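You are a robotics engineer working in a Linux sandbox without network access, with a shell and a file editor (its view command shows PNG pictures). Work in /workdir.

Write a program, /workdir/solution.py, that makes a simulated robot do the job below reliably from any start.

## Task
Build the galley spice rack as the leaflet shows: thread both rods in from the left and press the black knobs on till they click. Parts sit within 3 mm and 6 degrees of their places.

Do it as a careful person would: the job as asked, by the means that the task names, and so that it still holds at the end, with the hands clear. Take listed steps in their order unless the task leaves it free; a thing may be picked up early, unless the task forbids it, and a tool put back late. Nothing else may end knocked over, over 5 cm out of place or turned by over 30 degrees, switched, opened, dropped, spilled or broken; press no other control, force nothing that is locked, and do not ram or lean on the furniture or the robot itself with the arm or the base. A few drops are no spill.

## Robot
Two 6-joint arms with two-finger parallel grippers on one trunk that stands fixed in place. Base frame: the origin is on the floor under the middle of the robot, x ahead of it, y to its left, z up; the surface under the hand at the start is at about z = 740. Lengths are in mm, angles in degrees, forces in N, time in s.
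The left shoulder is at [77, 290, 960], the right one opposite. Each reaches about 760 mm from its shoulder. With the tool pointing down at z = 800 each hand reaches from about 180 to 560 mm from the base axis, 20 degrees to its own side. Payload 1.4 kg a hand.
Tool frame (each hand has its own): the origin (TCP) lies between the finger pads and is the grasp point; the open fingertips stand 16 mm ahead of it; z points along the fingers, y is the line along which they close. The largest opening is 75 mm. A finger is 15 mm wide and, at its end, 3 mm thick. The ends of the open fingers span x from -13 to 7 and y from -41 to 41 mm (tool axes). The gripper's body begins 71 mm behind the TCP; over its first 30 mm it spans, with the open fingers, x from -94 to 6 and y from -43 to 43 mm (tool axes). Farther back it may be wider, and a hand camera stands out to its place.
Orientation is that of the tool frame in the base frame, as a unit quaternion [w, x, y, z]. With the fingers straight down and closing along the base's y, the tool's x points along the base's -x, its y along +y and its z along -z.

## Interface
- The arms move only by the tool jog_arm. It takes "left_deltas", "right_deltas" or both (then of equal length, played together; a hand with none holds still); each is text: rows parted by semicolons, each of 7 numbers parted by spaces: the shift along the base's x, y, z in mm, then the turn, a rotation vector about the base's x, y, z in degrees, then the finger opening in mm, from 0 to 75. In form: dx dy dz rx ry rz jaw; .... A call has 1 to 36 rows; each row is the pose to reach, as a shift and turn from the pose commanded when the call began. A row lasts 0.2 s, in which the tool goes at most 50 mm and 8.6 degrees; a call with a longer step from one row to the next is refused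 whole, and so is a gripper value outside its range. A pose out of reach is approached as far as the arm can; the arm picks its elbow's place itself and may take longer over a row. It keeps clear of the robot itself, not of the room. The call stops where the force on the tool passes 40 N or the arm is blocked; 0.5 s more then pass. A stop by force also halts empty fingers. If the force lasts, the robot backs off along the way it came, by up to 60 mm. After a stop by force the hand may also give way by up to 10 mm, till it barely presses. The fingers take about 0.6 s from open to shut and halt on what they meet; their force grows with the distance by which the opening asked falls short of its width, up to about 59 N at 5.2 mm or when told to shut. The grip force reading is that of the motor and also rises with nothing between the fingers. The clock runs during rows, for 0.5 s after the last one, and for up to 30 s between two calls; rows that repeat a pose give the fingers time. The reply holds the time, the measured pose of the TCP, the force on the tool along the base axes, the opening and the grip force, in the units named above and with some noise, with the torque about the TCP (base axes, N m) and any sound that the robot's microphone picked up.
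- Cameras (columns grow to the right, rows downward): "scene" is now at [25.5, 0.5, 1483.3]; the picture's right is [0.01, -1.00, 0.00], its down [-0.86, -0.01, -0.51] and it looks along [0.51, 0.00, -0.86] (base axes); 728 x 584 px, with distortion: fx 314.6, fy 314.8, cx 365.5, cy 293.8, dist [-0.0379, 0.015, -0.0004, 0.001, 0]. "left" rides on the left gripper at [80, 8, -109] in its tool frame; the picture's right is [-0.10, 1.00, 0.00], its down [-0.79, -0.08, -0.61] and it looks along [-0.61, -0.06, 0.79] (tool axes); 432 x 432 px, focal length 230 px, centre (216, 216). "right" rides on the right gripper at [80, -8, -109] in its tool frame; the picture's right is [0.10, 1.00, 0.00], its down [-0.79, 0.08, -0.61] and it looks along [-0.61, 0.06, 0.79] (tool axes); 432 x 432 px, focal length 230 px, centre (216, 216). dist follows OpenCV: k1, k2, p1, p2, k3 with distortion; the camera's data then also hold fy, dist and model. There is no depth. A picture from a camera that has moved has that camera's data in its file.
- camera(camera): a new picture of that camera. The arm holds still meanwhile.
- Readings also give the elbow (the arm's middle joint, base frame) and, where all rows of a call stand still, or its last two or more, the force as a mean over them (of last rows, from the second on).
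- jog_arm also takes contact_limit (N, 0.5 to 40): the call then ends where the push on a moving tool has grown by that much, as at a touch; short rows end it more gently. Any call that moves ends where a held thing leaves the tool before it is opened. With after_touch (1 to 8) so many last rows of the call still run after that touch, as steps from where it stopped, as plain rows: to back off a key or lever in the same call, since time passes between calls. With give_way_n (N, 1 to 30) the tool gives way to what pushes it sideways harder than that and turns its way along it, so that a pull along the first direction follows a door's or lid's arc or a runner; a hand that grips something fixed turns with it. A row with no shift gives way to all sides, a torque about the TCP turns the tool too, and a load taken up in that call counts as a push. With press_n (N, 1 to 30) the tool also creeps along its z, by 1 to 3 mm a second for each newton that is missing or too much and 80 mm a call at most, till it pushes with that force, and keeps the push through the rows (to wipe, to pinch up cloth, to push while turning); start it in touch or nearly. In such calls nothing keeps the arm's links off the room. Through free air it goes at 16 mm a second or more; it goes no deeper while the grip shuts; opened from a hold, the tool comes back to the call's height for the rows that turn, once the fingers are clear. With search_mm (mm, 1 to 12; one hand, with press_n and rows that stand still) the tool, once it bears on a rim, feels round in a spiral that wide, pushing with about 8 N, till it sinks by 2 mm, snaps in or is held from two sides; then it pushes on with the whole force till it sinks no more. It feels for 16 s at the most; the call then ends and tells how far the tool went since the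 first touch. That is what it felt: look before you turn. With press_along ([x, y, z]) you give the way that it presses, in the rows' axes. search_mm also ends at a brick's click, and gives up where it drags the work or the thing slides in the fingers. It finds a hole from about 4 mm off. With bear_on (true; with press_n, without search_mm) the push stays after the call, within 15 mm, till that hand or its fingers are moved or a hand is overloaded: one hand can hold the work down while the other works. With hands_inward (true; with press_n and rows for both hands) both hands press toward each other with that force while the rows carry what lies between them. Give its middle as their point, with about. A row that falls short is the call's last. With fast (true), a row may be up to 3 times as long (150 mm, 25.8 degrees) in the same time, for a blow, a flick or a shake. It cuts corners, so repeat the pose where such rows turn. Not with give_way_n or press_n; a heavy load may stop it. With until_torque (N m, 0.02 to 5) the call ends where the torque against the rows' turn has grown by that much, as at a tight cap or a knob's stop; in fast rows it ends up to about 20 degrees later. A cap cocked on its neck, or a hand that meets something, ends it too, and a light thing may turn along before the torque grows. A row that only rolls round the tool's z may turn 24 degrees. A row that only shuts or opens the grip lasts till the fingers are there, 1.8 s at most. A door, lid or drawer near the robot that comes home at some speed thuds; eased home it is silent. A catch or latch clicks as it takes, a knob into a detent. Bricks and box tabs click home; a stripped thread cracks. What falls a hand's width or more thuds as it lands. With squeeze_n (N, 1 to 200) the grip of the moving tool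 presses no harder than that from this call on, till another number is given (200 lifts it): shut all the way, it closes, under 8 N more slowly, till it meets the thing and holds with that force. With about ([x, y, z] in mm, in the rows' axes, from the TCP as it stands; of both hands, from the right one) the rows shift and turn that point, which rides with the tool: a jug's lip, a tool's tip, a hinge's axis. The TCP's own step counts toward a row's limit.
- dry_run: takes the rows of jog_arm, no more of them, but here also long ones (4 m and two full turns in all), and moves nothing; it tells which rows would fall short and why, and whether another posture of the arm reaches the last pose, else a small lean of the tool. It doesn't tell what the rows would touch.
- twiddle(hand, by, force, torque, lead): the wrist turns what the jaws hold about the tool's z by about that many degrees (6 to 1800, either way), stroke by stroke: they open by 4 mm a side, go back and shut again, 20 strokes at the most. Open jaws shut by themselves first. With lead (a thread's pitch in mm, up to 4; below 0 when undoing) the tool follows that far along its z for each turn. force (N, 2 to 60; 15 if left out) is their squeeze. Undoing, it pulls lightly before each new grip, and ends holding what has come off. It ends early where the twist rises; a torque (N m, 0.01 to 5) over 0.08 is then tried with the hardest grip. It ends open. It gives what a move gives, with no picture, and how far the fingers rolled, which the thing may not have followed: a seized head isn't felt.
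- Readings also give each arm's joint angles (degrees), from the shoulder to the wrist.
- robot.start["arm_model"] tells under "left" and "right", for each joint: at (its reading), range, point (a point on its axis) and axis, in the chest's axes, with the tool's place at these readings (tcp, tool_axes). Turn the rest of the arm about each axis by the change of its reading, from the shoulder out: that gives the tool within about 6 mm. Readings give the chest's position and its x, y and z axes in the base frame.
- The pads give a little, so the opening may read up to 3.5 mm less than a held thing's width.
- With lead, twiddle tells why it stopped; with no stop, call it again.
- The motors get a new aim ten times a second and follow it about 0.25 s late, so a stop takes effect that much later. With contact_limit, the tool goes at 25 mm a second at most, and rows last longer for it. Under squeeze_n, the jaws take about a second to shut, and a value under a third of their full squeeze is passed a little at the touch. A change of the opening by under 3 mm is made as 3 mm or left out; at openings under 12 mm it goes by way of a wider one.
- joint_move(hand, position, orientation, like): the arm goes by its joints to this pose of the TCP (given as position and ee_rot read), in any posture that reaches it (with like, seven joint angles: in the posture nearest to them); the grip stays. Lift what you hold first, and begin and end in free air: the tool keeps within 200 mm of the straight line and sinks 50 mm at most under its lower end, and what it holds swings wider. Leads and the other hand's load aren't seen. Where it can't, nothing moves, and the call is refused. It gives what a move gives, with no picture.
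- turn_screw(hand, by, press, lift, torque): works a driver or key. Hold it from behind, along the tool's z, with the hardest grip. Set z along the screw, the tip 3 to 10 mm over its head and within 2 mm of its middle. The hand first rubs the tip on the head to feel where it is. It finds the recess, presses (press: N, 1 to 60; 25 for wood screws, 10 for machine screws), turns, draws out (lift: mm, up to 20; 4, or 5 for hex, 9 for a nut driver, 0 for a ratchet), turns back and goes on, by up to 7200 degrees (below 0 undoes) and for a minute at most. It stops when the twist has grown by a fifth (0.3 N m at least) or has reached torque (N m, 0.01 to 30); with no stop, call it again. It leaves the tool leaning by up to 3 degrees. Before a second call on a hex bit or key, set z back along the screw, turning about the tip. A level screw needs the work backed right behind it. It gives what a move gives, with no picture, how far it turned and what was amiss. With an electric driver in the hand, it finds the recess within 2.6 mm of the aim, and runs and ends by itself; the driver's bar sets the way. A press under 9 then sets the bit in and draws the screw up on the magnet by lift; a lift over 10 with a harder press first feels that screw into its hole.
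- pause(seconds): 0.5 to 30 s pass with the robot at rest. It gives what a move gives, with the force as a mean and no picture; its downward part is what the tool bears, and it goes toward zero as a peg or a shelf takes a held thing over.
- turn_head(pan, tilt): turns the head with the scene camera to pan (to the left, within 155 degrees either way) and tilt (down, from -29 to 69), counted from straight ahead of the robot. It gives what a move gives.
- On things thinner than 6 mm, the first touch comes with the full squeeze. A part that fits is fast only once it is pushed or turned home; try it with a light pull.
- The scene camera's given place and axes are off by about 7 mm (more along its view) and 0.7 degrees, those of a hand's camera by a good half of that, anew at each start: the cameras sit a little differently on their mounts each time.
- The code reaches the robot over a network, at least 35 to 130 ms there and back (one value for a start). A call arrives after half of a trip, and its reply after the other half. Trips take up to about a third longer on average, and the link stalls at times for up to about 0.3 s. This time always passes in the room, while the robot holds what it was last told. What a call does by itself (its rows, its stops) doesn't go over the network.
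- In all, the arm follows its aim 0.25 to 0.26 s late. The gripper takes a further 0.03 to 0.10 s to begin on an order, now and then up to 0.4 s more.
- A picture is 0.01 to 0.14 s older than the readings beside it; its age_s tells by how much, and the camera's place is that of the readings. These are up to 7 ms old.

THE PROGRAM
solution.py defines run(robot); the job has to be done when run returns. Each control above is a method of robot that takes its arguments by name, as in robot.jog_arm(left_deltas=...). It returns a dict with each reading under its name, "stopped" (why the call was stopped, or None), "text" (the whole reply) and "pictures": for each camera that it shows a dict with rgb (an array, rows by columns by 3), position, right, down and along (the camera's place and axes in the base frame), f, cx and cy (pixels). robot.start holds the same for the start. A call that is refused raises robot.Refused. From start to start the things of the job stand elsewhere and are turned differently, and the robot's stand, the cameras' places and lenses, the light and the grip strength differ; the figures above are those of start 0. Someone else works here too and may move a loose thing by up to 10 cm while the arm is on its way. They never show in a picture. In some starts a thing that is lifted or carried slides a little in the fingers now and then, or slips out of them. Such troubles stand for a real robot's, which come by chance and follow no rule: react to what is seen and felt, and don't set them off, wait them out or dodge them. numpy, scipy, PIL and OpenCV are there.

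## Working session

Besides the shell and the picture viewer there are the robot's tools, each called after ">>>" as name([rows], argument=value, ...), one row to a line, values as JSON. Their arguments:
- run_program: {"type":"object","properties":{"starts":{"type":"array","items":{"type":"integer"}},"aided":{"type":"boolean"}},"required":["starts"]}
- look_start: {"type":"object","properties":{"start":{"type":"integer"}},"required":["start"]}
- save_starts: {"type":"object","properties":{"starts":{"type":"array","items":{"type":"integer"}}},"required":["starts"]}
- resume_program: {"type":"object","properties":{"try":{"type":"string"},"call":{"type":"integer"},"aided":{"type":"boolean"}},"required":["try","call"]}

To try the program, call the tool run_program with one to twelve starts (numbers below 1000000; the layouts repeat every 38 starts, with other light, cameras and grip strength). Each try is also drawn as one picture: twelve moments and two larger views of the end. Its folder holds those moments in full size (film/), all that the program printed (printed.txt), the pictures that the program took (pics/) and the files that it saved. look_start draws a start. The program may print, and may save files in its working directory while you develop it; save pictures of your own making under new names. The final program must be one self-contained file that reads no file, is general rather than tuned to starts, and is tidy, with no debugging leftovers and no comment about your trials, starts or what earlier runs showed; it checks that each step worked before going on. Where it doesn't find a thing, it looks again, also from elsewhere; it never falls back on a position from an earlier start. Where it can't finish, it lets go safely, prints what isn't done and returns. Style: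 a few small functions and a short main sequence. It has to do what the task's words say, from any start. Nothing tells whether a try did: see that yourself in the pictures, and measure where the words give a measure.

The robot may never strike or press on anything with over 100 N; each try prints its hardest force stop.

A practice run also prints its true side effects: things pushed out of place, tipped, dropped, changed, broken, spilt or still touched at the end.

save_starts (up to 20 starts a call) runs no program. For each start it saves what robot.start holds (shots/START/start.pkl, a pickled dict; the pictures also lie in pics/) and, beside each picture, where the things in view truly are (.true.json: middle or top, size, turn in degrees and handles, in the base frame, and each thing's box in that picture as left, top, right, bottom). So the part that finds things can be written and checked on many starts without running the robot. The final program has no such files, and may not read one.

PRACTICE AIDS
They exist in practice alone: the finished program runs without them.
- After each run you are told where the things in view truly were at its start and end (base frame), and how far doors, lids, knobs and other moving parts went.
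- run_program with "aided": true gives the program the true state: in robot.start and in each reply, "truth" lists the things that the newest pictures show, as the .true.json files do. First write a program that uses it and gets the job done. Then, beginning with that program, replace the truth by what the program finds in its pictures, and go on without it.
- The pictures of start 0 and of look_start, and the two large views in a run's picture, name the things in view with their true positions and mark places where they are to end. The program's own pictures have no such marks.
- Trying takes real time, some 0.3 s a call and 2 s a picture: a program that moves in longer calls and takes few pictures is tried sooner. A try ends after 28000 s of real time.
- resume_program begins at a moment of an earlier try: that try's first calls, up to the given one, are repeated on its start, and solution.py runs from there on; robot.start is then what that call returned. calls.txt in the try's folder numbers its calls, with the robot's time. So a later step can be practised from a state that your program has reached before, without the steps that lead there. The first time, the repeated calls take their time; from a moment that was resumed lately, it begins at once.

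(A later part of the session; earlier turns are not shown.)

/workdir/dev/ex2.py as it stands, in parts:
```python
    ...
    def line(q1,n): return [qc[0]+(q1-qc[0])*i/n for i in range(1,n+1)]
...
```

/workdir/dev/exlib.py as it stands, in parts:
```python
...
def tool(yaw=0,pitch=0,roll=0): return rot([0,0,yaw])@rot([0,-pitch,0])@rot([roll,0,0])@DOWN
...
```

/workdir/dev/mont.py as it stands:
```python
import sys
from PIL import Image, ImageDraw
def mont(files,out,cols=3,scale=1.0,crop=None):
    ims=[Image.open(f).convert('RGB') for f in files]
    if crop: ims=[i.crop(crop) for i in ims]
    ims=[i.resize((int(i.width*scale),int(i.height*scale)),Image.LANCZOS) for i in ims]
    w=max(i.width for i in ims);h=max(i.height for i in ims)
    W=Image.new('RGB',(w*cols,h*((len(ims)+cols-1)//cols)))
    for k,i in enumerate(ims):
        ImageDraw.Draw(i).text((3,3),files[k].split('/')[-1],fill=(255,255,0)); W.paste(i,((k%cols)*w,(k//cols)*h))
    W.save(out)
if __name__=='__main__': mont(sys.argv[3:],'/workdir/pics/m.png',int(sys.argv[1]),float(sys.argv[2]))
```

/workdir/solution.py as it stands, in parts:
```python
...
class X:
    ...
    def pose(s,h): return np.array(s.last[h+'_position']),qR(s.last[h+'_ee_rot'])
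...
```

```bash
cd /workdir; cut -d']' -f1 $(ls -d runs/* | tail -1)/printed.txt
```

```text
go [ 0.23  1.02  1.08 -2.09  0.99  0.75
dither [-0.12 -0.34  0.04 -0.18 -0.02 -0.01
dither [-0.04 -0.26 -0.4   0.03 -0.09 -0.04
dither [ 0.05 -0.14 -0.45  0.15  0.11  0.16
fastdither [-0.01 -0.11 -0.45  0.13  0.11  0.22
fastdither [ 0.18 -0.13 -0.32 -0.02 -0.   -0.05
fastdither [ 0.02 -0.17 -0.19 -0.11 -0.01  0.02
shortdither [ 0.15 -0.16 -0.26 -0.05  0.    0.03
shortdither [-0.03 -0.19 -0.17 -0.02 -0.06 -0.02
shortdither [-0.02 -0.19 -0.12 -0.07 -0.06 -0.01
fast [-0.32 -1.77  1.05 -1.11 -1.01 -0.73
slow [ 0.58  1.29 -1.44  1.15  1.03  0.76
fast [-0.37 -1.72  1.29 -1.51 -0.98 -0.78
ret [ 0.35  1.29 -1.48  1.06  0.67  0.57
fast [ 0.59  1.38 -1.61  1.43  1.04  1.03
slow [-0.51 -1.47  0.7  -0.87 -0.8  -0.95
fast [ 0.51  1.35 -1.44  1.29  1.03  0.95
ret [-0.47 -1.62  1.01 -1.06 -0.89 -0.78
fast [-0.53 -1.63  1.2  -1.43 -1.18 -1.04
slow [ 0.69  1.2  -1.4   1.09  1.09  0.87
fast [-0.72 -1.79  1.11 -1.26 -1.05 -1.01
ret [ 0.53  1.02 -1.11  0.97  0.69  0.62
fast [ 0.45  0.99 -1.01  1.06  0.96  0.78
slow [-0.54 -1.66  0.84 -0.97 -0.86 -0.97
fast [ 0.53  1.18 -1.02  0.98  1.18  0.97
ret [-0.53 -1.56  0.8  -0.89 -0.8  -0.97
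tiny [-0.59 -1.69  0.88 -0.97 -0.89 -1.06
tiny [-0.51 -1.65  0.94 -0.84 -0.73 -0.91
tiny [-0.47 -1.41  0.67 -0.68 -0.79 -0.89
tiny [-0.51 -1.52  0.75 -0.78 -0.88 -0.97
tiny [-0.39 -1.4   0.64 -0.72 -0.77 -0.79
tiny [-0.44 -1.43  0.61 -0.65 -0.8  -0.87
tiny [-0.48 -1.54  0.69 -0.75 -0.89 -0.94
tiny [-0.54 -1.47  0.65 -0.76 -0.92 -1.05
tiny [-0.47 -1.59  0.77 -0.84 -0.88 -0.9 
tiny [-0.51 -1.7   0.85 -0.95 -0.98 -0.98
tiny [-0.5  -1.45  0.53 -0.67 -0.82 -1.02
tiny [-0.57 -1.62  0.68 -0.78 -0.91 -1.01
```

```bash
mkdir -p /workdir/src; cd /workdir
cat > src/a_core.py <<'E'
"""Builds the galley spice rack: base, three uprights, back board, two rods, two knobs."""
import itertools

import cv2
import numpy as np
from scipy import ndimage
from scipy.spatial.transform import Rotation

TABLE = 740.0
EX, EY, EZ = np.eye(3)


class Trouble(Exception):
    """A step did not work out."""


# ---------------------------------------------------------------- poses (4 x 4, mm, degrees)

def unit(v):
    return np.asarray(v, float) / np.linalg.norm(v)


def shift(*v):
    T = np.eye(4)
    T[:3, 3] = np.ravel(v)
    return T


def turn(*v):
    T = np.eye(4)
    T[:3, :3] = cv2.Rodrigues(np.radians(np.ravel(v).astype(float)))[0]
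    return T


def frame(x, y, z, origin):
    T = np.eye(4)
    T[:3] = np.column_stack([x, y, z, origin])
    return T


def inv(T):
    return np.linalg.inv(T)


def carry(T, points):
    return np.asarray(points, float) @ T[:3, :3].T + T[:3, 3]


def rotvec(T):
    return np.degrees(Rotation.from_matrix(T[:3, :3]).as_rotvec())


def gap(A, B):
    """Shift and turn, in base axes, that lead from pose A to pose B."""
    return np.r_[B[:3, 3] - A[:3, 3], rotvec(B[:3, :3] @ A[:3, :3].T)]


def moved(T, step):
    """The pose after a shift and a turn about its own origin, both in base axes."""
    out = turn(step[3:6]) @ T
    out[:3, 3] = T[:3, 3] + step[:3]
    return out


def heading(T):
    return np.degrees(np.arctan2(T[1, 0], T[0, 0]))


def wrap(angle):
    return (angle + 180) % 360 - 180


def standing(x, y, yaw, z=TABLE):
    return shift(x, y, z) @ turn(0, 0, yaw)


def hand_down(point, yaw=0.0, pitch=0.0, roll=0.0):
    """Tool pose with the fingers down; pitch leans them away from the camera's side."""
    return shift(point) @ turn(0, 0, yaw) @ turn(0, -pitch, 0) @ turn(roll, 0, 0) @ turn(0, 180, 0)


# ---------------------------------------------------------------- kinematics

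SIDES = {"left": 1, "right": -1}
LINKS = np.array([[0, 0, 0], [20, 0, 0], [0, 0, 264], [245, 0, 60], [74, 0, 0], [0, 0, 0]], float)
AXES = np.array([EZ, EY, EY, EY, EZ, EX])
FLANGE = frame(-EZ, EY, EX, [166.3, 0, -44])
LOWEST = np.array([-120, -88, -88, -88, -88, -118])
HIGHEST = np.array([120, 118, 85, 88, 88, 118])


def chain(side, q):
    """Frames of the six joints, then of the tool."""
    T, frames = shift(60, 300 * side, 960), []
    for link, axis, angle in zip(LINKS, AXES, q):
        T = T @ shift(link) @ turn(axis * angle)
        frames.append(T)
    return frames + [T @ FLANGE]


def joints_for(side, T):
    """Joint angles for a tool pose, or None where it is beyond the arm's length."""
    wrist = T @ inv(FLANGE)
    x, y, z = wrist[:3, 3] - [60, 300 * side, 960]
    swing = np.arctan2(y, x)
    M = (turn(0, 0, -np.degrees(swing)) @ wrist)[:3, :3]
    slope = np.arctan2(-M[2, 0], M[0, 0])
    out, up = np.hypot(x, y) - 20 - 74 * np.cos(slope), z + 74 * np.sin(slope)
    span, fore = np.hypot(out, up), np.hypot(245, 60)
    if not 20 < span < 264 + fore:
        return None
    shoulder = np.arctan2(out, up) - np.arccos((264 ** 2 + span ** 2 - fore ** 2) / (528 * span))
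    forearm = np.arctan2(264 * np.cos(shoulder) - up, out - 264 * np.sin(shoulder)) + np.arctan2(60, 245)
    return wrap(np.degrees([swing, shoulder, forearm - shoulder, slope - forearm,
                            np.arcsin(np.clip(M[1, 0], -1, 1)), np.arctan2(-M[1, 2], M[1, 1])]))


def leeway(side, T):
    """Degrees left to the nearest joint limit or to the stretched elbow; below 0 is out of reach."""
    q = joints_for(side, T)
    if q is None:
        return -99.0
    return min((q - LOWEST).min(), (HIGHEST - q).min(), q[2] + 62)
E
cat > dev/t2.py <<'E'
import pickle,sys,json; sys.path.insert(0,'/workdir/src')
from a_core import *
np.set_printoptions(precision=2,suppress=True,linewidth=160)
st,log=pickle.load(open('runs/004_start4/log.pkl','rb'))
for n,a,o in log[::7]:
    if 'left_position' not in o: continue
    for h in SIDES:
        w,*v=o[h+'_ee_rot']; T=shift(o[h+'_position']); T[:3,:3]=Rotation.from_quat([*v,w]).as_matrix()
        q=joints_for(SIDES[h],T); print(q,o[h+'_joint angles'],np.abs(gap(chain(SIDES[h],q)[-1],T)).max())
L={}
for s in range(38):
    T={}
    for c in ['scene','left','right']:
        for t in json.load(open(f'shots/{s}/pics/000_{c}.true.json'))['things']: T[(t['name'],tuple(t['centre']))]=t
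    L[s]=list(T.values())
pickle.dump(L,open('dev/layouts.pkl','wb'))
for s in range(38):
    b=[t for t in L[s] if t['name']=='rack back board'][0]
    B=standing(*b['centre'][:2],b['yaw'])
    o=f"{s} {b['centre'][:2]} {b['yaw']} "
    for h in SIDES:
        for cam in (0,180):
          for u in (-45,45):
            if (h,u) not in (('left',-45),('right',45)): continue
            ok=[]
            for pitch in range(-60,61,5):
                G=B@hand_down([u,0,91-12],cam,pitch)
                if min(leeway(SIDES[h],G),leeway(SIDES[h],shift(0,0,30)@G))>3: ok.append(pitch)
            o+=f"{h[0]}{cam}:{(min(ok),max(ok),len(ok)) if ok else '-'} "
    print(o)
E
python3 dev/t2.py
```

```text
[26.03  6.22 12.92 71.74  0.8  25.11] [-26.0, 6.3, 0.0, 102.8, 71.8, 90.7, -25.2] 1.1368683772161603e-13
[15.29 12.31  1.79 75.28  0.54 14.84] [15.3, 12.2, 0.0, 91.9, 75.2, 89.4, 14.9] 2.2737367544323206e-13
[26.05  6.23 12.91 71.74  0.8  25.12] [-26.1, 6.3, 0.0, 102.8, 71.8, 90.7, -25.2] 3.410605131648481e-13
[ 11.12  42.73  -7.06  58.32   1.99 -54.35] [11.1, 42.7, 0.0, 83.0, 58.3, 88.0, -54.3] 2.2737367544323206e-13
[ -7.33   5.88  25.15  56.37 -17.31  80.88] [7.4, 5.9, 0.0, 115.2, 56.3, 72.7, -80.9] 3.410605131648481e-13
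[ 2.12  9.92  6.53 71.6  -1.04 -1.68] [2.1, 10.0, 0.0, 96.5, 71.6, 91.1, -1.7] 1.1368683772161603e-13
[-0.15  7.75  8.52 69.86  0.94 -3.78] [0.1, 7.8, 0.0, 98.5, 69.9, 90.9, 3.8] 1.1368683772161603e-13
[ 28.71  30.68 -20.71  78.97  -0.7   27.79] [28.7, 30.7, 0.0, 69.3, 78.9, 90.7, 27.8] 3.410605131648481e-13
0 [598.0, 96.0] -89.0 l0:- l180:- r0:- r180:- 
1 [551.0, 167.0] -111.0 l0:(-60, 5, 14) l180:(15, 60, 10) r0:- r180:(45, 60, 4) 
2 [691.0, 105.0] -80.0 l0:- l180:- r0:- r180:- 
3 [667.0, 127.0] -118.0 l0:- l180:- r0:- r180:- 
4 [553.0, 44.0] -76.0 l0:(20, 60, 9) l180:- r0:- r180:- 
5 [576.0, 29.0] -98.0 l0:- l180:- r0:- r180:(40, 60, 5) 
6 [573.0, 62.0] -124.0 l0:- l180:- r0:- r180:(30, 60, 7) 
7 [604.0, 94.0] -81.0 l0:(40, 60, 5) l180:(-60, -20, 9) r0:- r180:- 
8 [613.0, 116.0] -70.0 l0:(30, 60, 7) l180:- r0:- r180:- 
9 [544.0, 153.0] -72.0 l0:(0, 60, 13) l180:(-60, -5, 12) r0:- r180:- 
10 [579.0, 129.0] -98.0 l0:- l180:- r0:- r180:(55, 60, 2) 
11 [601.0, 279.0] -59.0 l0:(15, 60, 10) l180:(-60, 0, 13) r0:- r180:- 
12 [628.0, 82.0] -109.0 l0:- l180:- r0:- r180:(55, 60, 2) 
13 [591.0, 97.0] -68.0 l0:(20, 60, 9) l180:- r0:- r180:- 
14 [610.0, 147.0] -75.0 l0:(35, 60, 6) l180:(-60, -15, 10) r0:- r180:- 
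15 [548.0, 152.0] -88.0 l0:(0, 60, 13) l180:(-60, 15, 16) r0:- r180:(60, 60, 1) 
16 [549.0, 91.0] -58.0 l0:(10, 60, 11) l180:- r0:- r180:- 
17 [590.0, 100.0] -99.0 l0:- l180:- r0:- r180:(55, 60, 2) 
18 [582.0, -26.0] -71.0 l0:(35, 60, 6) l180:- r0:- r180:- 
19 [562.0, 180.0] -117.0 l0:(-60, -5, 12) l180:(25, 60, 8) r0:- r180:(50, 60, 3) 
20 [561.0, 153.0] -103.0 l0:- l180:- r0:- r180:(50, 60, 3) 
21 [624.0, 123.0] -96.0 l0:- l180:- r0:- r180:- 
22 [636.0, 236.0] -104.0 l0:- l180:- r0:- r180:- 
23 [556.0, 221.0] -98.0 l0:(-40, 25, 14) l180:(-5, 45, 11) r0:- r180:- 
24 [622.0, 105.0] -93.0 l0:- l180:- r0:- r180:- 
25 [631.0, 12.0] -98.0 l0:- l180:- r0:- r180:- 
26 [509.0, 149.0] -92.0 l0:(-25, 60, 18) l180:(-60, 35, 20) r0:- r180:(45, 60, 4) 
27 [604.0, 113.0] -100.0 l0:- l180:- r0:- r180:(60, 60, 1) 
28 [676.0, 7.0] -92.0 l0:- l180:- r0:- r180:- 
29 [600.0, 241.0] -72.0 l0:(25, 60, 8) l180:(-60, 0, 13) r0:- r180:- 
30 [618.0, 79.0] -108.0 l0:- l180:- r0:- r180:(50, 60, 3) 
31 [591.0, 65.0] -77.0 l0:(30, 60, 7) l180:(-40, -25, 4) r0:- r180:- 
32 [524.0, 6.0] -104.0 l0:(45, 60, 4) l180:(-55, -25, 7) r0:- r180:(15, 60, 10) 
33 [587.0, 208.0] -75.0 l0:(15, 60, 10) l180:(-60, 5, 14) r0:- r180:- 
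34 [621.0, 2.0] -82.0 l0:(55, 60, 2) l180:- r0:- r180:- 
35 [561.0, 10.0] -116.0 l0:- l180:- r0:- r180:(25, 60, 8) 
36 [604.0, 135.0] -85.0 l0:(55, 60, 2) l180:(-60, -40, 5) r0:- r180:- 
37 [535.0, 53.0] -74.0 l0:(10, 60, 11) l180:- r0:- r180:- 
```

```bash
cd /workdir; cat > src/b_arm.py <<'E'


# ---------------------------------------------------------------- moving an arm

FRICTION = np.array([0.5, 1.35, 1.1, 1.05, 0.95, 0.85])
SAG = np.array([0, -0.2, -0.2, 0, 0, 0])
SHAKE = FRICTION * [1.7, 1.45, -1.45, 1.6, 1.6, 1.6]
FADING = (1, -1, 0.85, -0.75, 0.68, -0.6, 0.5, -0.4, 0)


class Arm:
    """One arm. It keeps book of the commanded pose and works the joints' friction off."""

    def __init__(self, robot, name):
        self.robot, self.name, self.side = robot, name, SIDES[name]
        self.sounds = ""
        self.take(robot.start)
        self.aim = self.pose
        self.jaw = self.width

    def take(self, reply):
        w, *v = reply[self.name + "_ee_rot"]
        self.pose = shift(reply[self.name + "_position"])
        self.pose[:3, :3] = Rotation.from_quat([*v, w]).as_matrix()
        self.width = reply[self.name + "_gripper_width"]
        self.force = np.array(reply[self.name + "_wrist_force"])
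        self.reply = reply

    def tool_at(self, q):
        return chain(self.side, q)[-1]

    def joints(self, T=None):
        q = joints_for(self.side, self.pose if T is None else T)
        if q is None:
            raise Trouble(f"a pose is beyond the {self.name} arm's reach")
        return q

    def reaches(self, *poses, margin=3):
        return all(leeway(self.side, T) > margin for T in poses)

    def play(self, poses, jaw=None, speed=1.0, **options):
        """Commands the poses one after the other, cut into rows that are short enough."""
        self.jaw = self.jaw if jaw is None else jaw
        rows, last = [], self.aim
        for T in poses:
            step = gap(last, T)
            n = int(max(np.linalg.norm(step[:3]) / 48, np.linalg.norm(step[3:]) / 8.3) / speed) + 1
            rows += [moved(last, step * k / n) for k in range(1, n + 1)]
            last = T
        while rows:
            n = 36
            while any(np.linalg.norm(gap(self.aim, T)[3:]) > 170 for T in rows[:n]):
                n -= 1
            text = ";".join(" ".join(f"{v:.3f}" for v in (*gap(self.aim, T), self.jaw)) for T in rows[:n])
            self.take(self.robot.jog_arm(**{self.name + "_deltas": text}, **options))
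            self.aim, rows = rows[:n][-1], rows[n:]
            if self.reply["stopped"]:
                self.aim = self.pose
                return False
        return True

    def shaken(self, T, size=1.0):
        q = self.joints(T) + SAG
        return [self.tool_at(q + SHAKE * size * f) for f in FADING]

    def go(self, *poses, jaw=None, speed=1.0):
        """Goes along straight lines and shakes the friction off at the end."""
        return self.play(list(poses) + self.shaken(poses[-1]), jaw, speed)

    def swing(self, T, jaw=None, speed=1.0):
        """Goes to T by turning all joints evenly."""
        a, b = self.joints(), self.joints(T)
        n = int(np.abs(b - a).max() / 6) + 1
        return self.go(*[self.tool_at(a + (b - a) * k / n) for k in range(1, n + 1)], jaw=jaw, speed=speed)

    def grip(self, jaw, **options):
        self.play([self.aim] * 2, jaw, **options)
        return self.width
E
cat > dev/dv.py <<'E'
import pickle, time, sys
np.set_printoptions(precision=2,suppress=True,linewidth=160)
class Rec:
    """records calls"""
    def __init__(s,r): s.r=r; s.start=r.start; s.log=[]; s.Refused=r.Refused
    def __getattr__(s,n):
        f=getattr(s.r,n)
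        def g(**k):
            o=f(**k); s.log.append((n,k,o))
            if o.get('stopped'): print('   STOP',len(s.log),n,o['stopped'])
            for l in o['text'].split('\n'):
                if 'sound' in l or 'hear' in l: print('   SOUND',len(s.log),l)
            return o
        return g
    def save(s): pickle.dump((s.start,s.log),open('log.pkl','wb'))
def things(o,name): return [t for t in o['truth'] if t['name']==name]
def campose(side):
    s=-side
    al=unit([-0.61,0.06*s,0.79]); r=np.array([0.10*s,1,0]); r=unit(r-al*(r@al))
    return frame(r,np.cross(al,r),al,[80,-8*s,-109])
def view(arm,target,direction,dist,ang=18,pref=None):
    """tool pose whose camera looks at target along direction; best leeway"""
    d=unit(direction); best=None
    C=campose(arm.side); a=np.radians(ang); dc=np.array([0,-np.sin(a),np.cos(a)])
    R0=Rotation.align_vectors([d],[C[:3,:3]@dc])[0].as_matrix()
    for r in range(0,360,5):
        T=turn(d*r); T[:3,:3]=T[:3,:3]@R0; T[:3,3]=np.array(target)-d*dist-T[:3,:3]@C[:3,3]
        l=leeway(arm.side,T)
        sc=min(l,10)+(T[:3,3]@unit(pref if pref is not None else EZ))*0.1
        if l>3 and (best is None or sc>best[0]): best=(sc,T)
    return None if best is None else best[1]
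E
cat > dev/ex3.py <<'E'
def run(robot):
    robot=Rec(robot); L,R=Arm(robot,'left'),Arm(robot,'right')
    def pic(a): o=robot.camera(camera=a.name); print('pic',len(robot.log)); return o
    def show(*n):
        o=robot.camera(camera='scene'); print([(t['name'],t['centre'],t['yaw'],t['tilt']) for t in o['truth'] if t['name'] in n])
    try:
        T=hand_down([290,-220,775],10); R.swing(shift(0,0,60)@T,jaw=0); R.go(T); print('err',gap(T,R.pose))
        for dz in (10,15,20,25,30,40,50,60,50,40,30,20,0):
            ok=R.play([shift(0,0,-dz)@T]*3); print(dz,gap(T,R.pose),R.joints(R.aim)-R.joints(),R.force,R.reply['right_wrist_torque'])
            if not ok: break
        R.go(shift(0,0,100)@T,jaw=75)
        # upright
        G=hand_down([358,115,848-15]); L.swing(shift(0,0,80)@G,jaw=36); pic(L); L.go(shift(0,0,35)@G); pic(L); L.go(G); pic(L)
        print(L.grip(0),L.reply['left_grip_force']); pic(L); L.go(shift(0,0,60)@G,speed=.5); pic(L); show('rack upright','upright holder')
        H=hand_down([360,40,930]); L.go(H); pic(L)
        tg=np.array([365,40,930-40.])
        for d,dist in (([0,1,-.1],215),([0,1,0.3],200),([.5,1,-.1],200),([0.1,1,-.4],200)):
            V=view(R,tg,d,dist,24,pref=[-1,-1,0]); print(V is not None and V[:3,3])
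            if V is not None and V[2,3]>790: R.swing(V); pic(R)
    finally: robot.save()
E
cat > mk.sh <<'E'
#!/bin/bash
cd /workdir; cat src/[a-y]_*.py dev/dv.py $1 > solution.py
E
chmod +x mk.sh; ./mk.sh dev/ex3.py
```

```text
(no output)
```

>>> run_program(starts=[4], aided=true)

```text
start 4: the program ran to its end; ended at 59 s after 35 calls; force stops 0; side effects: sr upright3 is still touched; picture: runs/008_start4/film.png
truly, at the start (base frame, mm): spice rack base middle [395.0, -49.0, 749.0], turned 103.0 degrees; rack upright middle [363.0, 219.0, 797.0], turned -90.0 degrees; rack upright middle [363.0, 167.0, 797.0], turned -90.0 degrees; rack upright middle [363.0, 115.0, 797.0], turned -90.0 degrees; rack back board middle [553.0, 44.0, 788.0], turned -76.0 degrees; guard rail rod middle [549.0, -234.0, 761.0], turned -96.0 degrees; guard rail rod middle [597.0, -238.0, 761.0], turned -96.0 degrees; rail end knob middle [493.0, -171.0, 750.0], turned 126.0 degrees; rail end knob middle [448.0, -276.0, 750.0], turned 115.0 degrees; battery gauge middle [430.0, 390.0, 759.0], turned -90.0 degrees; charging outlet middle [515.0, 400.0, 760.0], turned -90.0 degrees; switch panel middle [470.0, 585.0, 765.0], turned -90.0 degrees; power outlet middle [515.0, 330.0, 760.0], turned -90.0 degrees; rail rest middle [573.0, -233.0, 751.0], turned -96.0 degrees; upright holder middle [356.0, 167.0, 751.0], turned -90.0 degrees; dimmer unit middle [590.0, 400.0, 762.0], turned -90.0 degrees
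truly, at the end (base frame, mm): spice rack base middle [395.0, -49.0, 749.0], turned 103.0 degrees; rack upright middle [370.0, 228.0, 797.0], turned -95.0 degrees; rack upright middle [365.0, 176.0, 797.0], turned -95.0 degrees; rack upright middle [369.0, 49.0, 895.0], turned -95.0 degrees; rack back board middle [553.0, 44.0, 788.0], turned -76.0 degrees; guard rail rod middle [549.0, -234.0, 761.0], turned -96.0 degrees; guard rail rod middle [597.0, -238.0, 761.0], turned -96.0 degrees; rail end knob middle [493.0, -171.0, 750.0], turned 126.0 degrees; rail end knob middle [448.0, -276.0, 750.0], turned 115.0 degrees; upright holder middle [358.0, 177.0, 751.0], turned -95.0 degrees; back board holder middle [553.0, 44.0, 752.0], turned -76.0 degrees; power outlet middle [515.0, 330.0, 760.0], turned -90.0 degrees; rail rest middle [573.0, -233.0, 751.0], turned -96.0 degrees; dimmer knob middle [590.0, 330.0, 750.0], turned -90.0 degrees; leaflet middle [772.0, 57.0, 873.0], turned -83.0 degrees; charging outlet middle [515.0, 400.0, 760.0], turned -90.0 degrees
err [ 0.6   0.6   1.1   0.2   0.36 -0.36]
10 [ 4.8   1.8  -3.3   0.65 -0.86 -0.36] [ 0.21  1.25  0.55 -0.78 -0.36 -0.15] [0.2 0.  3.9] [0.01, 0.05, -0.06]
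15 [ 3.5   1.7  -9.2   0.49 -0.3  -0.36] [ 0.16  0.85  0.76 -1.18 -0.37 -0.2 ] [-0.5 -0.6  3.1] [0.0, 0.11, -0.05]
20 [  5.1    1.9  -14.1    0.53  -0.76  -0.36] [ 0.16  1.    0.68 -0.8  -0.27 -0.2 ] [1.  0.6 3.1] [-0.02, 0.1, -0.07]
25 [  5.3    1.8  -19.3    0.52  -0.64  -0.48] [ 0.22  0.89  0.8  -0.91 -0.29 -0.26] [0.3 0.3 4. ] [-0.02, 0.1, -0.07]
30 [  5.3    2.1  -20.6    0.52  -0.65  -0.36] [ 0.15  1.62  0.91 -1.76 -0.29 -0.21] [-0.8  0.3  8.8] [0.03, 0.01, -0.04]
40 [  5.3    2.3  -21.5    0.52  -0.65  -0.36] [ 0.11  3.48  1.1  -3.8  -0.29 -0.25] [-2.8 -1.8 18.7] [0.08, -0.11, -0.07]
50 [  5.4    2.3  -22.3    0.35  -0.08  -0.36] [ 0.12  4.97  1.82 -6.6  -0.31 -0.24] [-3.7 -2.  28.4] [0.0, -0.14, -0.02]
60 [  3.6    1.7  -25.2    0.04   0.81  -0.36] [ 0.12  6.11  2.25 -9.12 -0.29 -0.24] [-2.2 -1.2 35.5] [-0.03, -0.17, -0.06]
50 [  5.6    2.7  -22.2    0.21   0.25  -0.24] [ 0.02  4.67  2.29 -7.13 -0.27 -0.22] [ 0.3 -1.  27.1] [-0.08, -0.17, -0.08]
40 [  5.6    2.1  -21.5    0.21   0.25  -0.36] [ 0.15  2.73  2.16 -5.07 -0.27 -0.21] [ 2.1  1.5 18. ] [-0.05, -0.01, -0.08]
30 [  5.6    2.2  -20.4    0.35  -0.08  -0.48] [ 0.17  1.17  1.62 -2.61 -0.31 -0.31] [5.7 2.8 9.2] [-0.06, 0.04, -0.04]
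20 [  5.5    1.8  -19.5    0.35  -0.08  -0.48] [ 0.24 -0.61  1.3  -0.51 -0.31 -0.24] [6.1 2.  1.6] [-0.1, 0.03, -0.06]
0 [ 0.5   0.8  -5.1   0.31  0.37 -0.36] [ 0.17 -1.26  0.18  0.81 -0.41 -0.19] [ 2.9  1.3 -3.4] [0.07, -0.09, -0.04]
pic 18
pic 20
pic 22
8.2 59.9
pic 24
pic 26
[('rack upright', [370.0, 228.0, 797.0], -95.0, 0), ('rack upright', [365.0, 176.0, 797.0], -95.0, 0), ('rack upright', [364.0, 123.0, 857.0], -94.0, 1), ('upright holder', [358.0, 177.0, 751.0], -95.0, 0)]
pic 29
[319.55 -46.99 924.22]
pic 31
False
[290.65  -4.03 919.37]
pic 33
[306.25 -24.25 917.41]
pic 35
```

```bash
cd /workdir; ls runs/008_start4/pics/*.png | tr '\n' ' '; python3 dev/mont.py 3 1.1 $(ls runs/008_start4/pics/*.png | grep -v scene | tail -8 | sed '2d;4d')
```

```text
runs/008_start4/pics/000_left.png runs/008_start4/pics/000_right.png runs/008_start4/pics/000_scene.png runs/008_start4/pics/022_left.png runs/008_start4/pics/025_left.png runs/008_start4/pics/027_left.png runs/008_start4/pics/029_left.png runs/008_start4/pics/032_left.png runs/008_start4/pics/033_scene.png runs/008_start4/pics/035_left.png runs/008_start4/pics/038_right.png runs/008_start4/pics/040_right.png runs/008_start4/pics/043_right.png 
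```

View /workdir/pics/m.png

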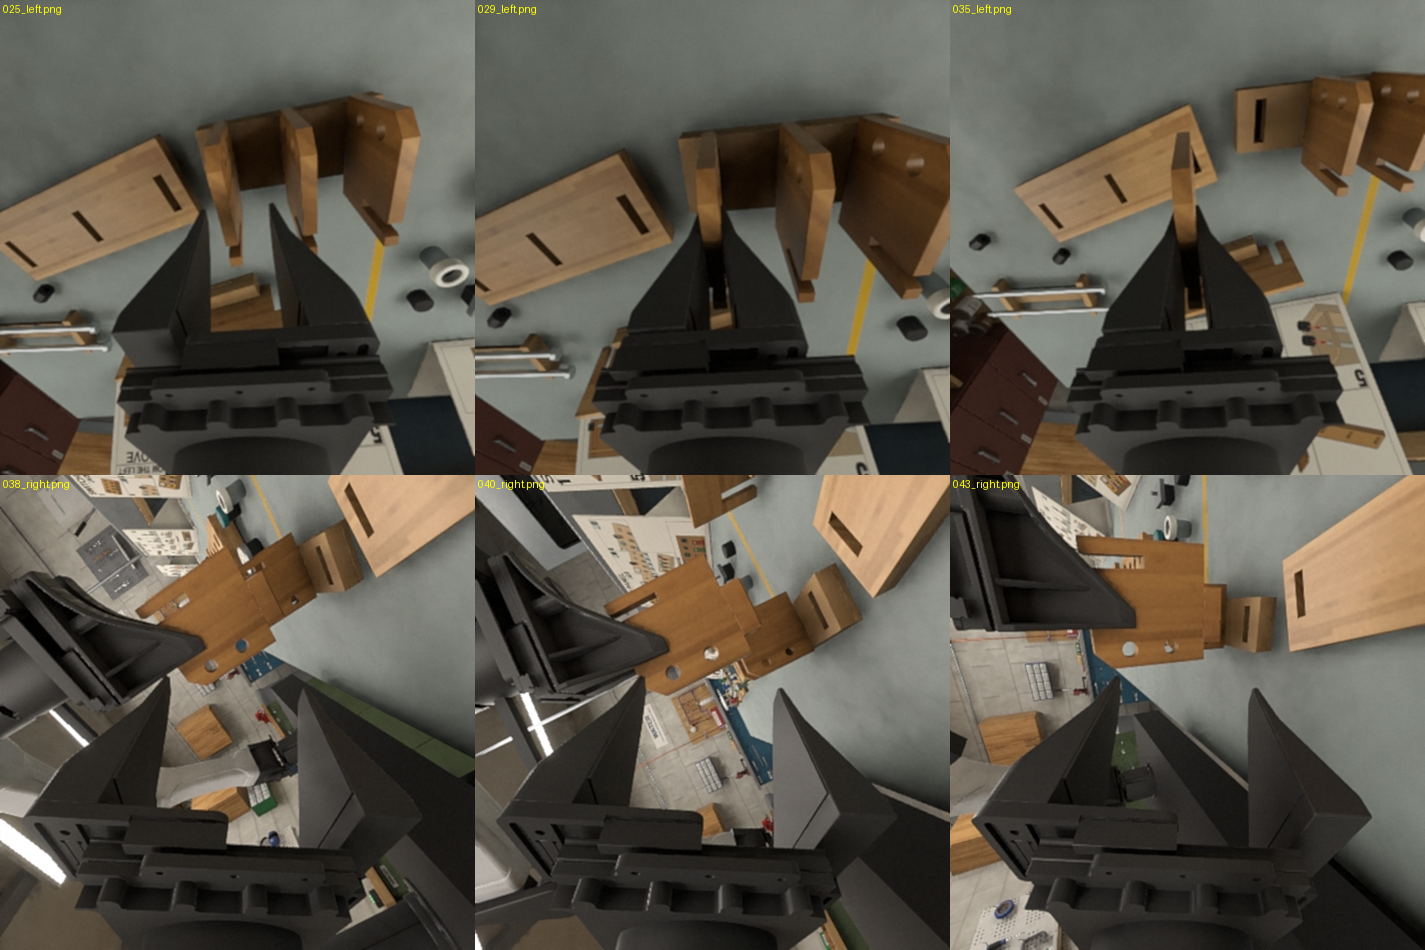

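```bash
cd /workdir; cat > dev/grid.py <<'E'
import numpy as np, cv2
from PIL import Image, ImageDraw
def gridcrop(f,box,s=6,gamma=0.75,step=10):
    im=(Image.open(f) if isinstance(f,str) else Image.fromarray(f)).convert('RGB').crop(box)
    im=im.resize((im.width*s,im.height*s),Image.BICUBIC); im=Image.fromarray((255*(np.asarray(im)/255.)**gamma).astype('uint8')); d=ImageDraw.Draw(im)
    for x in range((box[0]//step+1)*step,box[2],step):
        X=(x-box[0]+.5)*s; d.line([X,0,X,8],fill='yellow'); d.text((X-8,10),str(x),fill='yellow')
    for y in range((box[1]//step+1)*step,box[3],step):
        Y=(y-box[1]+.5)*s; d.line([0,Y,8,Y],fill='yellow'); d.text((10,Y-5),str(y),fill='yellow')
    return im
def side(ims,out='/workdir/pics/m.png'):
    W=Image.new('RGB',(sum(i.width for i in ims),max(i.height for i in ims))); x=0
    for i in ims: W.paste(i,(x,0)); x+=i.width
    W.save(out)
E
python3 -c "
import sys; sys.path.insert(0,'dev')
from grid import *
d='runs/008_start4/pics/'
side([gridcrop(d+'043_right.png',(105,40,300,190),5),gridcrop(d+'038_right.png',(115,45,275,200),5)])
"
```

```text
(no output)
```

View /workdir/pics/m.png

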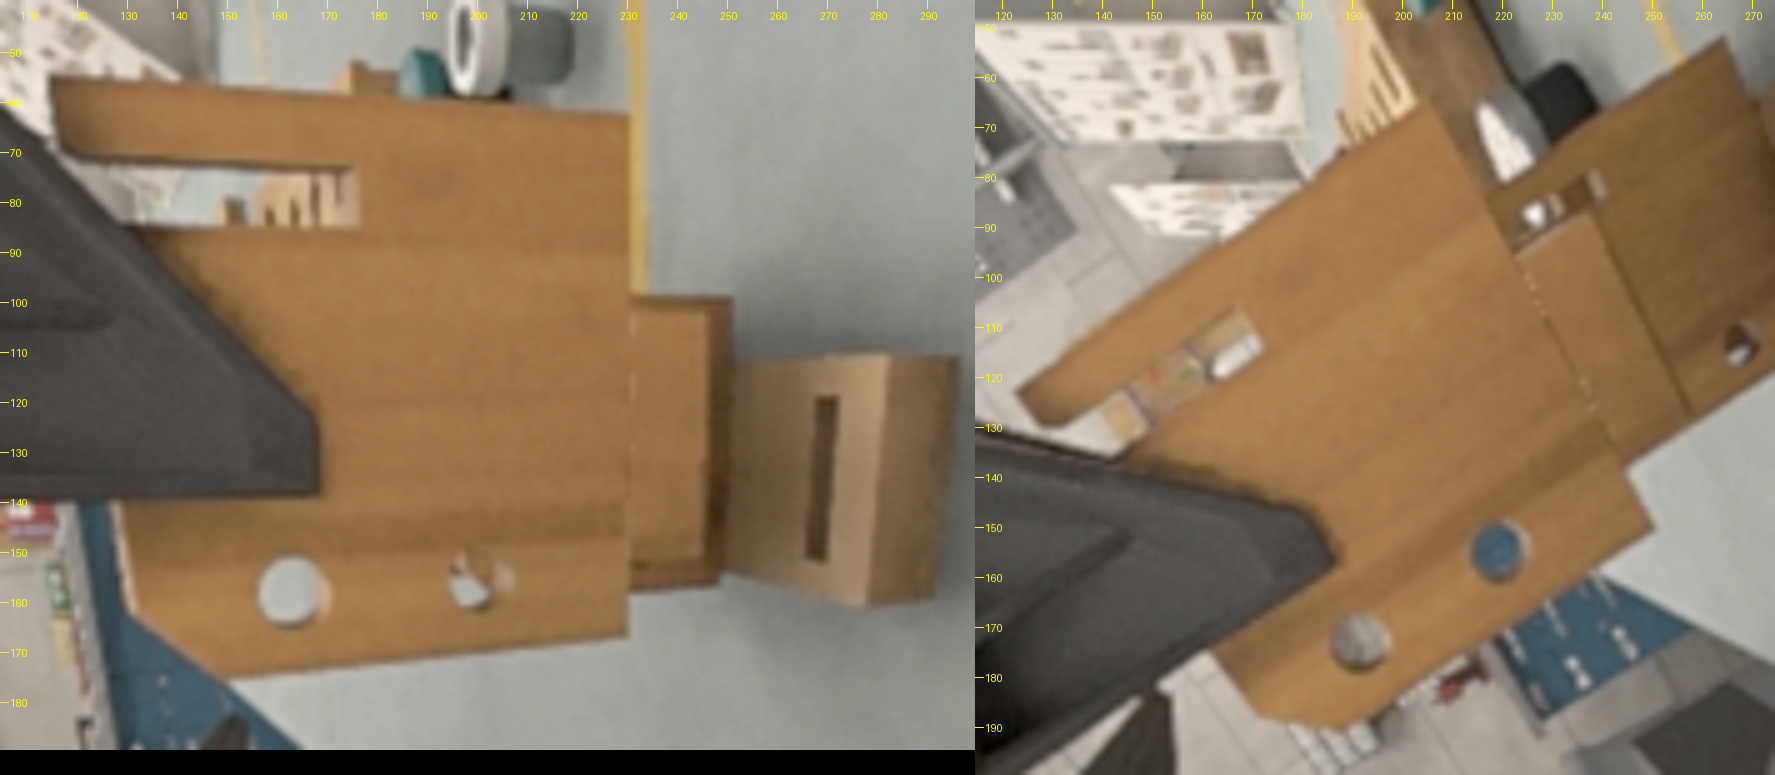

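```bash
cd /workdir
cat > dev/ex4.py <<'E'
def run(robot):
    robot=Rec(robot); L,R=Arm(robot,'left'),Arm(robot,'right')
    rng=np.random.default_rng(1)
    TT={}
    try:
        L.swing(hand_down([250,380,1000]));R.swing(hand_down([250,-380,1000]))
        tr=robot.camera(camera='scene')['truth']
        def get(n): return [t for t in tr if t['name']==n]
        tall=[(np.array(t['centre'][:2]),60,860) for t in get('rack upright')]
        b=get('rack back board')[0]
        tall+=[(carry(standing(*b['centre'][:2],b['yaw']),[u,0,0])[:2],50,840) for u in(-100,-50,0,50,100)]
        def safe(T):
            for p in ([0,40,16],[0,-40,16],[80,0,-109],[-90,70,-70],[-90,-70,-70],[0,70,-70],[0,-70,-70]):
                p=carry(T,p); m=30 if True else 0
                if p[2]<775+m or p[0]>690: return False
                for c,r,z in tall:
                    if np.linalg.norm(p[:2]-c)<r+45 and p[2]<z+m: return False
            return True
        for A,names in ((R,['spice rack base']*16+['rail rest']*7+['rail end knob']*5+['rack back board']*2),(L,['spice rack base']*16+['upright holder']*7+['rack back board']*7)):
            for n in names:
                for tries in range(300):
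                    t=get(n)[rng.integers(len(get(n)))]; tg=np.array(t['centre'])+[0,0,30*(n=='upright holder')]
                    if n=='rail rest': tg=tg+[0,rng.uniform(-100,100),0]
                    T=hand_down([0,0,0],rng.uniform(-110,110)-A.side*25,rng.uniform(-15,45),rng.uniform(-25,25))
                    a=np.radians(rng.uniform(14,28)); d=(T@campose(A.side))[:3,:3]@[0,-np.sin(a),np.cos(a)]
                    dist=rng.uniform(*{'spice rack base':(170,380),'rail rest':(120,240),'rail end knob':(110,200)}.get(n,(180,280)))
                    T[:3,3]=tg-d*dist-T[:3,:3]@campose(A.side)[:3,3]
                    up=T.copy(); up[2,3]=max(T[2,3],950)
                    if safe(T) and A.reaches(T,up) and T[1,3]*A.side>-120: break
                else: continue
                u0=A.aim.copy(); u0[2,3]=max(u0[2,3],950); A.play([u0])
                a,b=A.joints(u0),A.joints(up); A.play([A.tool_at(a+(b-a)*k/12) for k in range(1,13)]); A.go(T); robot.camera(camera=A.name)
            u0=A.aim.copy(); u0[2,3]=max(u0[2,3],970); A.play([u0]); A.swing(hand_down([250,380*A.side,1000]))
            A.swing(hand_down([300,300*A.side,900],0,-15)); 
            for j in (75,50,25,9,0): A.grip(j); robot.camera(camera=A.name)
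            A.swing(hand_down([250,380*A.side,1000]),jaw=75)
    finally: robot.save()
E
./mk.sh dev/ex4.py
```

```text
(no output)
```

>>> run_program(starts=[4,9,16], aided=true)

```text
start 4: the program crashed; ended at 120 s after 67 calls; force stops 0; side effects: none; picture: runs/009_start4/film.png
truly, at the start (base frame, mm): spice rack base middle [395.0, -49.0, 749.0], turned 103.0 degrees; rack upright middle [363.0, 219.0, 797.0], turned -90.0 degrees; rack upright middle [363.0, 167.0, 797.0], turned -90.0 degrees; rack upright middle [363.0, 115.0, 797.0], turned -90.0 degrees; rack back board middle [553.0, 44.0, 788.0], turned -76.0 degrees; guard rail rod middle [549.0, -234.0, 761.0], turned -96.0 degrees; guard rail rod middle [597.0, -238.0, 761.0], turned -96.0 degrees; rail end knob middle [493.0, -171.0, 750.0], turned 126.0 degrees; rail end knob middle [448.0, -276.0, 750.0], turned 115.0 degrees; battery gauge middle [430.0, 390.0, 759.0], turned -90.0 degrees; charging outlet middle [515.0, 400.0, 760.0], turned -90.0 degrees; switch panel middle [470.0, 585.0, 765.0], turned -90.0 degrees; power outlet middle [515.0, 330.0, 760.0], turned -90.0 degrees; rail rest middle [573.0, -233.0, 751.0], turned -96.0 degrees; upright holder middle [356.0, 167.0, 751.0], turned -90.0 degrees; dimmer unit middle [590.0, 400.0, 762.0], turned -90.0 degrees
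truly, at the end (base frame, mm): spice rack base middle [395.0, -49.0, 749.0], turned 103.0 degrees; rack upright middle [363.0, 219.0, 797.0], turned -90.0 degrees; rack upright middle [363.0, 167.0, 797.0], turned -90.0 degrees; rack upright middle [363.0, 115.0, 797.0], turned -90.0 degrees; rack back board middle [553.0, 44.0, 788.0], turned -76.0 degrees; guard rail rod middle [549.0, -234.0, 761.0], turned -96.0 degrees; guard rail rod middle [597.0, -238.0, 761.0], turned -96.0 degrees; rail end knob middle [493.0, -171.0, 750.0], turned 126.0 degrees; rail end knob middle [448.0, -276.0, 750.0], turned 115.0 degrees; rail rest middle [573.0, -233.0, 751.0], turned -96.0 degrees; battery gauge middle [430.0, 390.0, 759.0], turned -90.0 degrees; back board holder middle [553.0, 44.0, 752.0], turned -76.0 degrees; upright holder middle [356.0, 167.0, 751.0], turned -90.0 degrees; charging outlet middle [515.0, 400.0, 760.0], turned -90.0 degrees; power outlet middle [515.0, 330.0, 760.0], turned -90.0 degrees; switch panel middle [470.0, 585.0, 765.0], turned -90.0 degrees
Traceback (most recent call last):
  File "solution.py", line 254, in run
    t=get(n)[rng.integers(len(get(n)))]; tg=np.array(t['centre'])+[0,0,30*(n=='upright holder')]
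             ~~~~~~~~~~~~^^^^^^^^^^^^^
  File "numpy/random/_generator.pyx", line 677, in numpy.random._generator.Generator.integers
  File "numpy/random/_bounded_integers.pyx", line 1334, in numpy.random._bounded_integers._rand_int64
ValueError: high <= 0

start 9: the program crashed; ended at 125 s after 67 calls; force stops 0; side effects: none; picture: runs/009_start9/film.png
truly, at the start (base frame, mm): spice rack base middle [387.0, -104.0, 749.0], turned -37.0 degrees; rack upright middle [390.0, 155.0, 797.0], turned -75.0 degrees; rack upright middle [403.0, 105.0, 797.0], turned -75.0 degrees; rack upright middle [416.0, 54.0, 797.0], turned -75.0 degrees; rack back board middle [544.0, 153.0, 788.0], turned -72.0 degrees; guard rail rod middle [544.0, -170.0, 761.0], turned -88.0 degrees; guard rail rod middle [592.0, -168.0, 761.0], turned -88.0 degrees; rail end knob middle [364.0, -243.0, 750.0], turned 110.0 degrees; rail end knob middle [524.0, -315.0, 750.0], turned 103.0 degrees; battery gauge middle [430.0, 390.0, 759.0], turned -90.0 degrees; rail rest middle [568.0, -166.0, 751.0], turned -88.0 degrees; charging outlet middle [515.0, 400.0, 760.0], turned -90.0 degrees; switch panel middle [470.0, 585.0, 765.0], turned -90.0 degrees; power outlet middle [515.0, 330.0, 760.0], turned -90.0 degrees; upright holder middle [396.0, 103.0, 751.0], turned -75.0 degrees; dimmer unit middle [590.0, 400.0, 762.0], turned -90.0 degrees
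truly, at the end (base frame, mm): spice rack base middle [387.0, -104.0, 749.0], turned -37.0 degrees; rack upright middle [390.0, 155.0, 797.0], turned -75.0 degrees; rack upright middle [403.0, 105.0, 797.0], turned -75.0 degrees; rack upright middle [416.0, 54.0, 797.0], turned -75.0 degrees; rack back board middle [544.0, 153.0, 788.0], turned -72.0 degrees; guard rail rod middle [544.0, -170.0, 761.0], turned -88.0 degrees; guard rail rod middle [592.0, -168.0, 761.0], turned -88.0 degrees; rail end knob middle [364.0, -243.0, 750.0], turned 110.0 degrees; battery gauge middle [430.0, 390.0, 759.0], turned -90.0 degrees; charging outlet middle [515.0, 400.0, 760.0], turned -90.0 degrees; power outlet middle [515.0, 330.0, 760.0], turned -90.0 degrees; rail rest middle [568.0, -166.0, 751.0], turned -88.0 degrees; upright holder middle [396.0, 103.0, 751.0], turned -75.0 degrees; switch panel middle [470.0, 585.0, 765.0], turned -90.0 degrees; dimmer unit middle [590.0, 400.0, 762.0], turned -90.0 degrees; dimmer knob middle [590.0, 330.0, 750.0], turned -90.0 degrees
Traceback (most recent call last):
  File "solution.py", line 254, in run
    t=get(n)[rng.integers(len(get(n)))]; tg=np.array(t['centre'])+[0,0,30*(n=='upright holder')]
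             ~~~~~~~~~~~~^^^^^^^^^^^^^
  File "numpy/random/_generator.pyx", line 677, in numpy.random._generator.Generator.integers
  File "numpy/random/_bounded_integers.pyx", line 1334, in numpy.random._bounded_integers._rand_int64
ValueError: high <= 0

start 16: the program crashed; ended at 126 s after 67 calls; force stops 0; side effects: none; picture: runs/009_start16/film.png
truly, at the start (base frame, mm): spice rack base middle [331.0, -53.0, 749.0], turned -17.0 degrees; rack upright middle [433.0, 284.0, 797.0], turned -120.0 degrees; rack upright middle [407.0, 239.0, 797.0], turned -120.0 degrees; rack upright middle [381.0, 194.0, 797.0], turned -120.0 degrees; rack back board middle [549.0, 91.0, 788.0], turned -58.0 degrees; guard rail rod middle [544.0, -168.0, 761.0], turned -99.0 degrees; guard rail rod middle [592.0, -175.0, 761.0], turned -99.0 degrees; rail end knob middle [369.0, -156.0, 750.0], turned 82.0 degrees; rail end knob middle [319.0, -221.0, 750.0], turned 71.0 degrees; upright holder middle [401.0, 243.0, 751.0], turned -120.0 degrees; back board holder middle [549.0, 91.0, 752.0], turned -58.0 degrees; rail rest middle [568.0, -169.0, 751.0], turned -99.0 degrees; power outlet middle [515.0, 380.0, 760.0], turned -90.0 degrees; battery gauge middle [430.0, 440.0, 759.0], turned -90.0 degrees; dimmer knob middle [590.0, 380.0, 750.0], turned -90.0 degrees; charging outlet middle [515.0, 450.0, 760.0], turned -90.0 degrees
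truly, at the end (base frame, mm): spice rack base middle [331.0, -53.0, 749.0], turned -17.0 degrees; rack upright middle [433.0, 284.0, 797.0], turned -120.0 degrees; rack upright middle [407.0, 239.0, 797.0], turned -120.0 degrees; rack upright middle [381.0, 194.0, 797.0], turned -120.0 degrees; rack back board middle [549.0, 91.0, 788.0], turned -58.0 degrees; guard rail rod middle [544.0, -168.0, 761.0], turned -99.0 degrees; guard rail rod middle [592.0, -175.0, 761.0], turned -99.0 degrees; rail end knob middle [369.0, -156.0, 750.0], turned 82.0 degrees; rail end knob middle [319.0, -221.0, 750.0], turned 71.0 degrees; back board holder middle [549.0, 91.0, 752.0], turned -58.0 degrees; rail rest middle [568.0, -169.0, 751.0], turned -99.0 degrees; battery gauge middle [430.0, 440.0, 759.0], turned -90.0 degrees; upright holder middle [401.0, 243.0, 751.0], turned -120.0 degrees; power outlet middle [515.0, 380.0, 760.0], turned -90.0 degrees; charging outlet middle [515.0, 450.0, 760.0], turned -90.0 degrees; switch panel middle [470.0, 635.0, 765.0], turned -90.0 degrees
Traceback (most recent call last):
  File "solution.py", line 254, in run
    t=get(n)[rng.integers(len(get(n)))]; tg=np.array(t['centre'])+[0,0,30*(n=='upright holder')]
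             ~~~~~~~~~~~~^^^^^^^^^^^^^
  File "numpy/random/_generator.pyx", line 677, in numpy.random._generator.Generator.integers
  File "numpy/random/_bounded_integers.pyx", line 1334, in numpy.random._bounded_integers._rand_int64
ValueError: high <= 0
```

```bash
cd /workdir; python3 - <<'E'
s=open('dev/ex4.py').read()
s=s.replace("def get(n): return [t for t in tr if t['name']==n]","def get(n): return list({tuple(t['centre']):t for o in [robot.start]+[l[2] for l in robot.log] for t in o['truth'] if t['name']==n}.values())")
open('dev/ex4.py','w').write(s)
E
./mk.sh dev/ex4.py; rm -rf runs/009*
```

```text
(no output)
```

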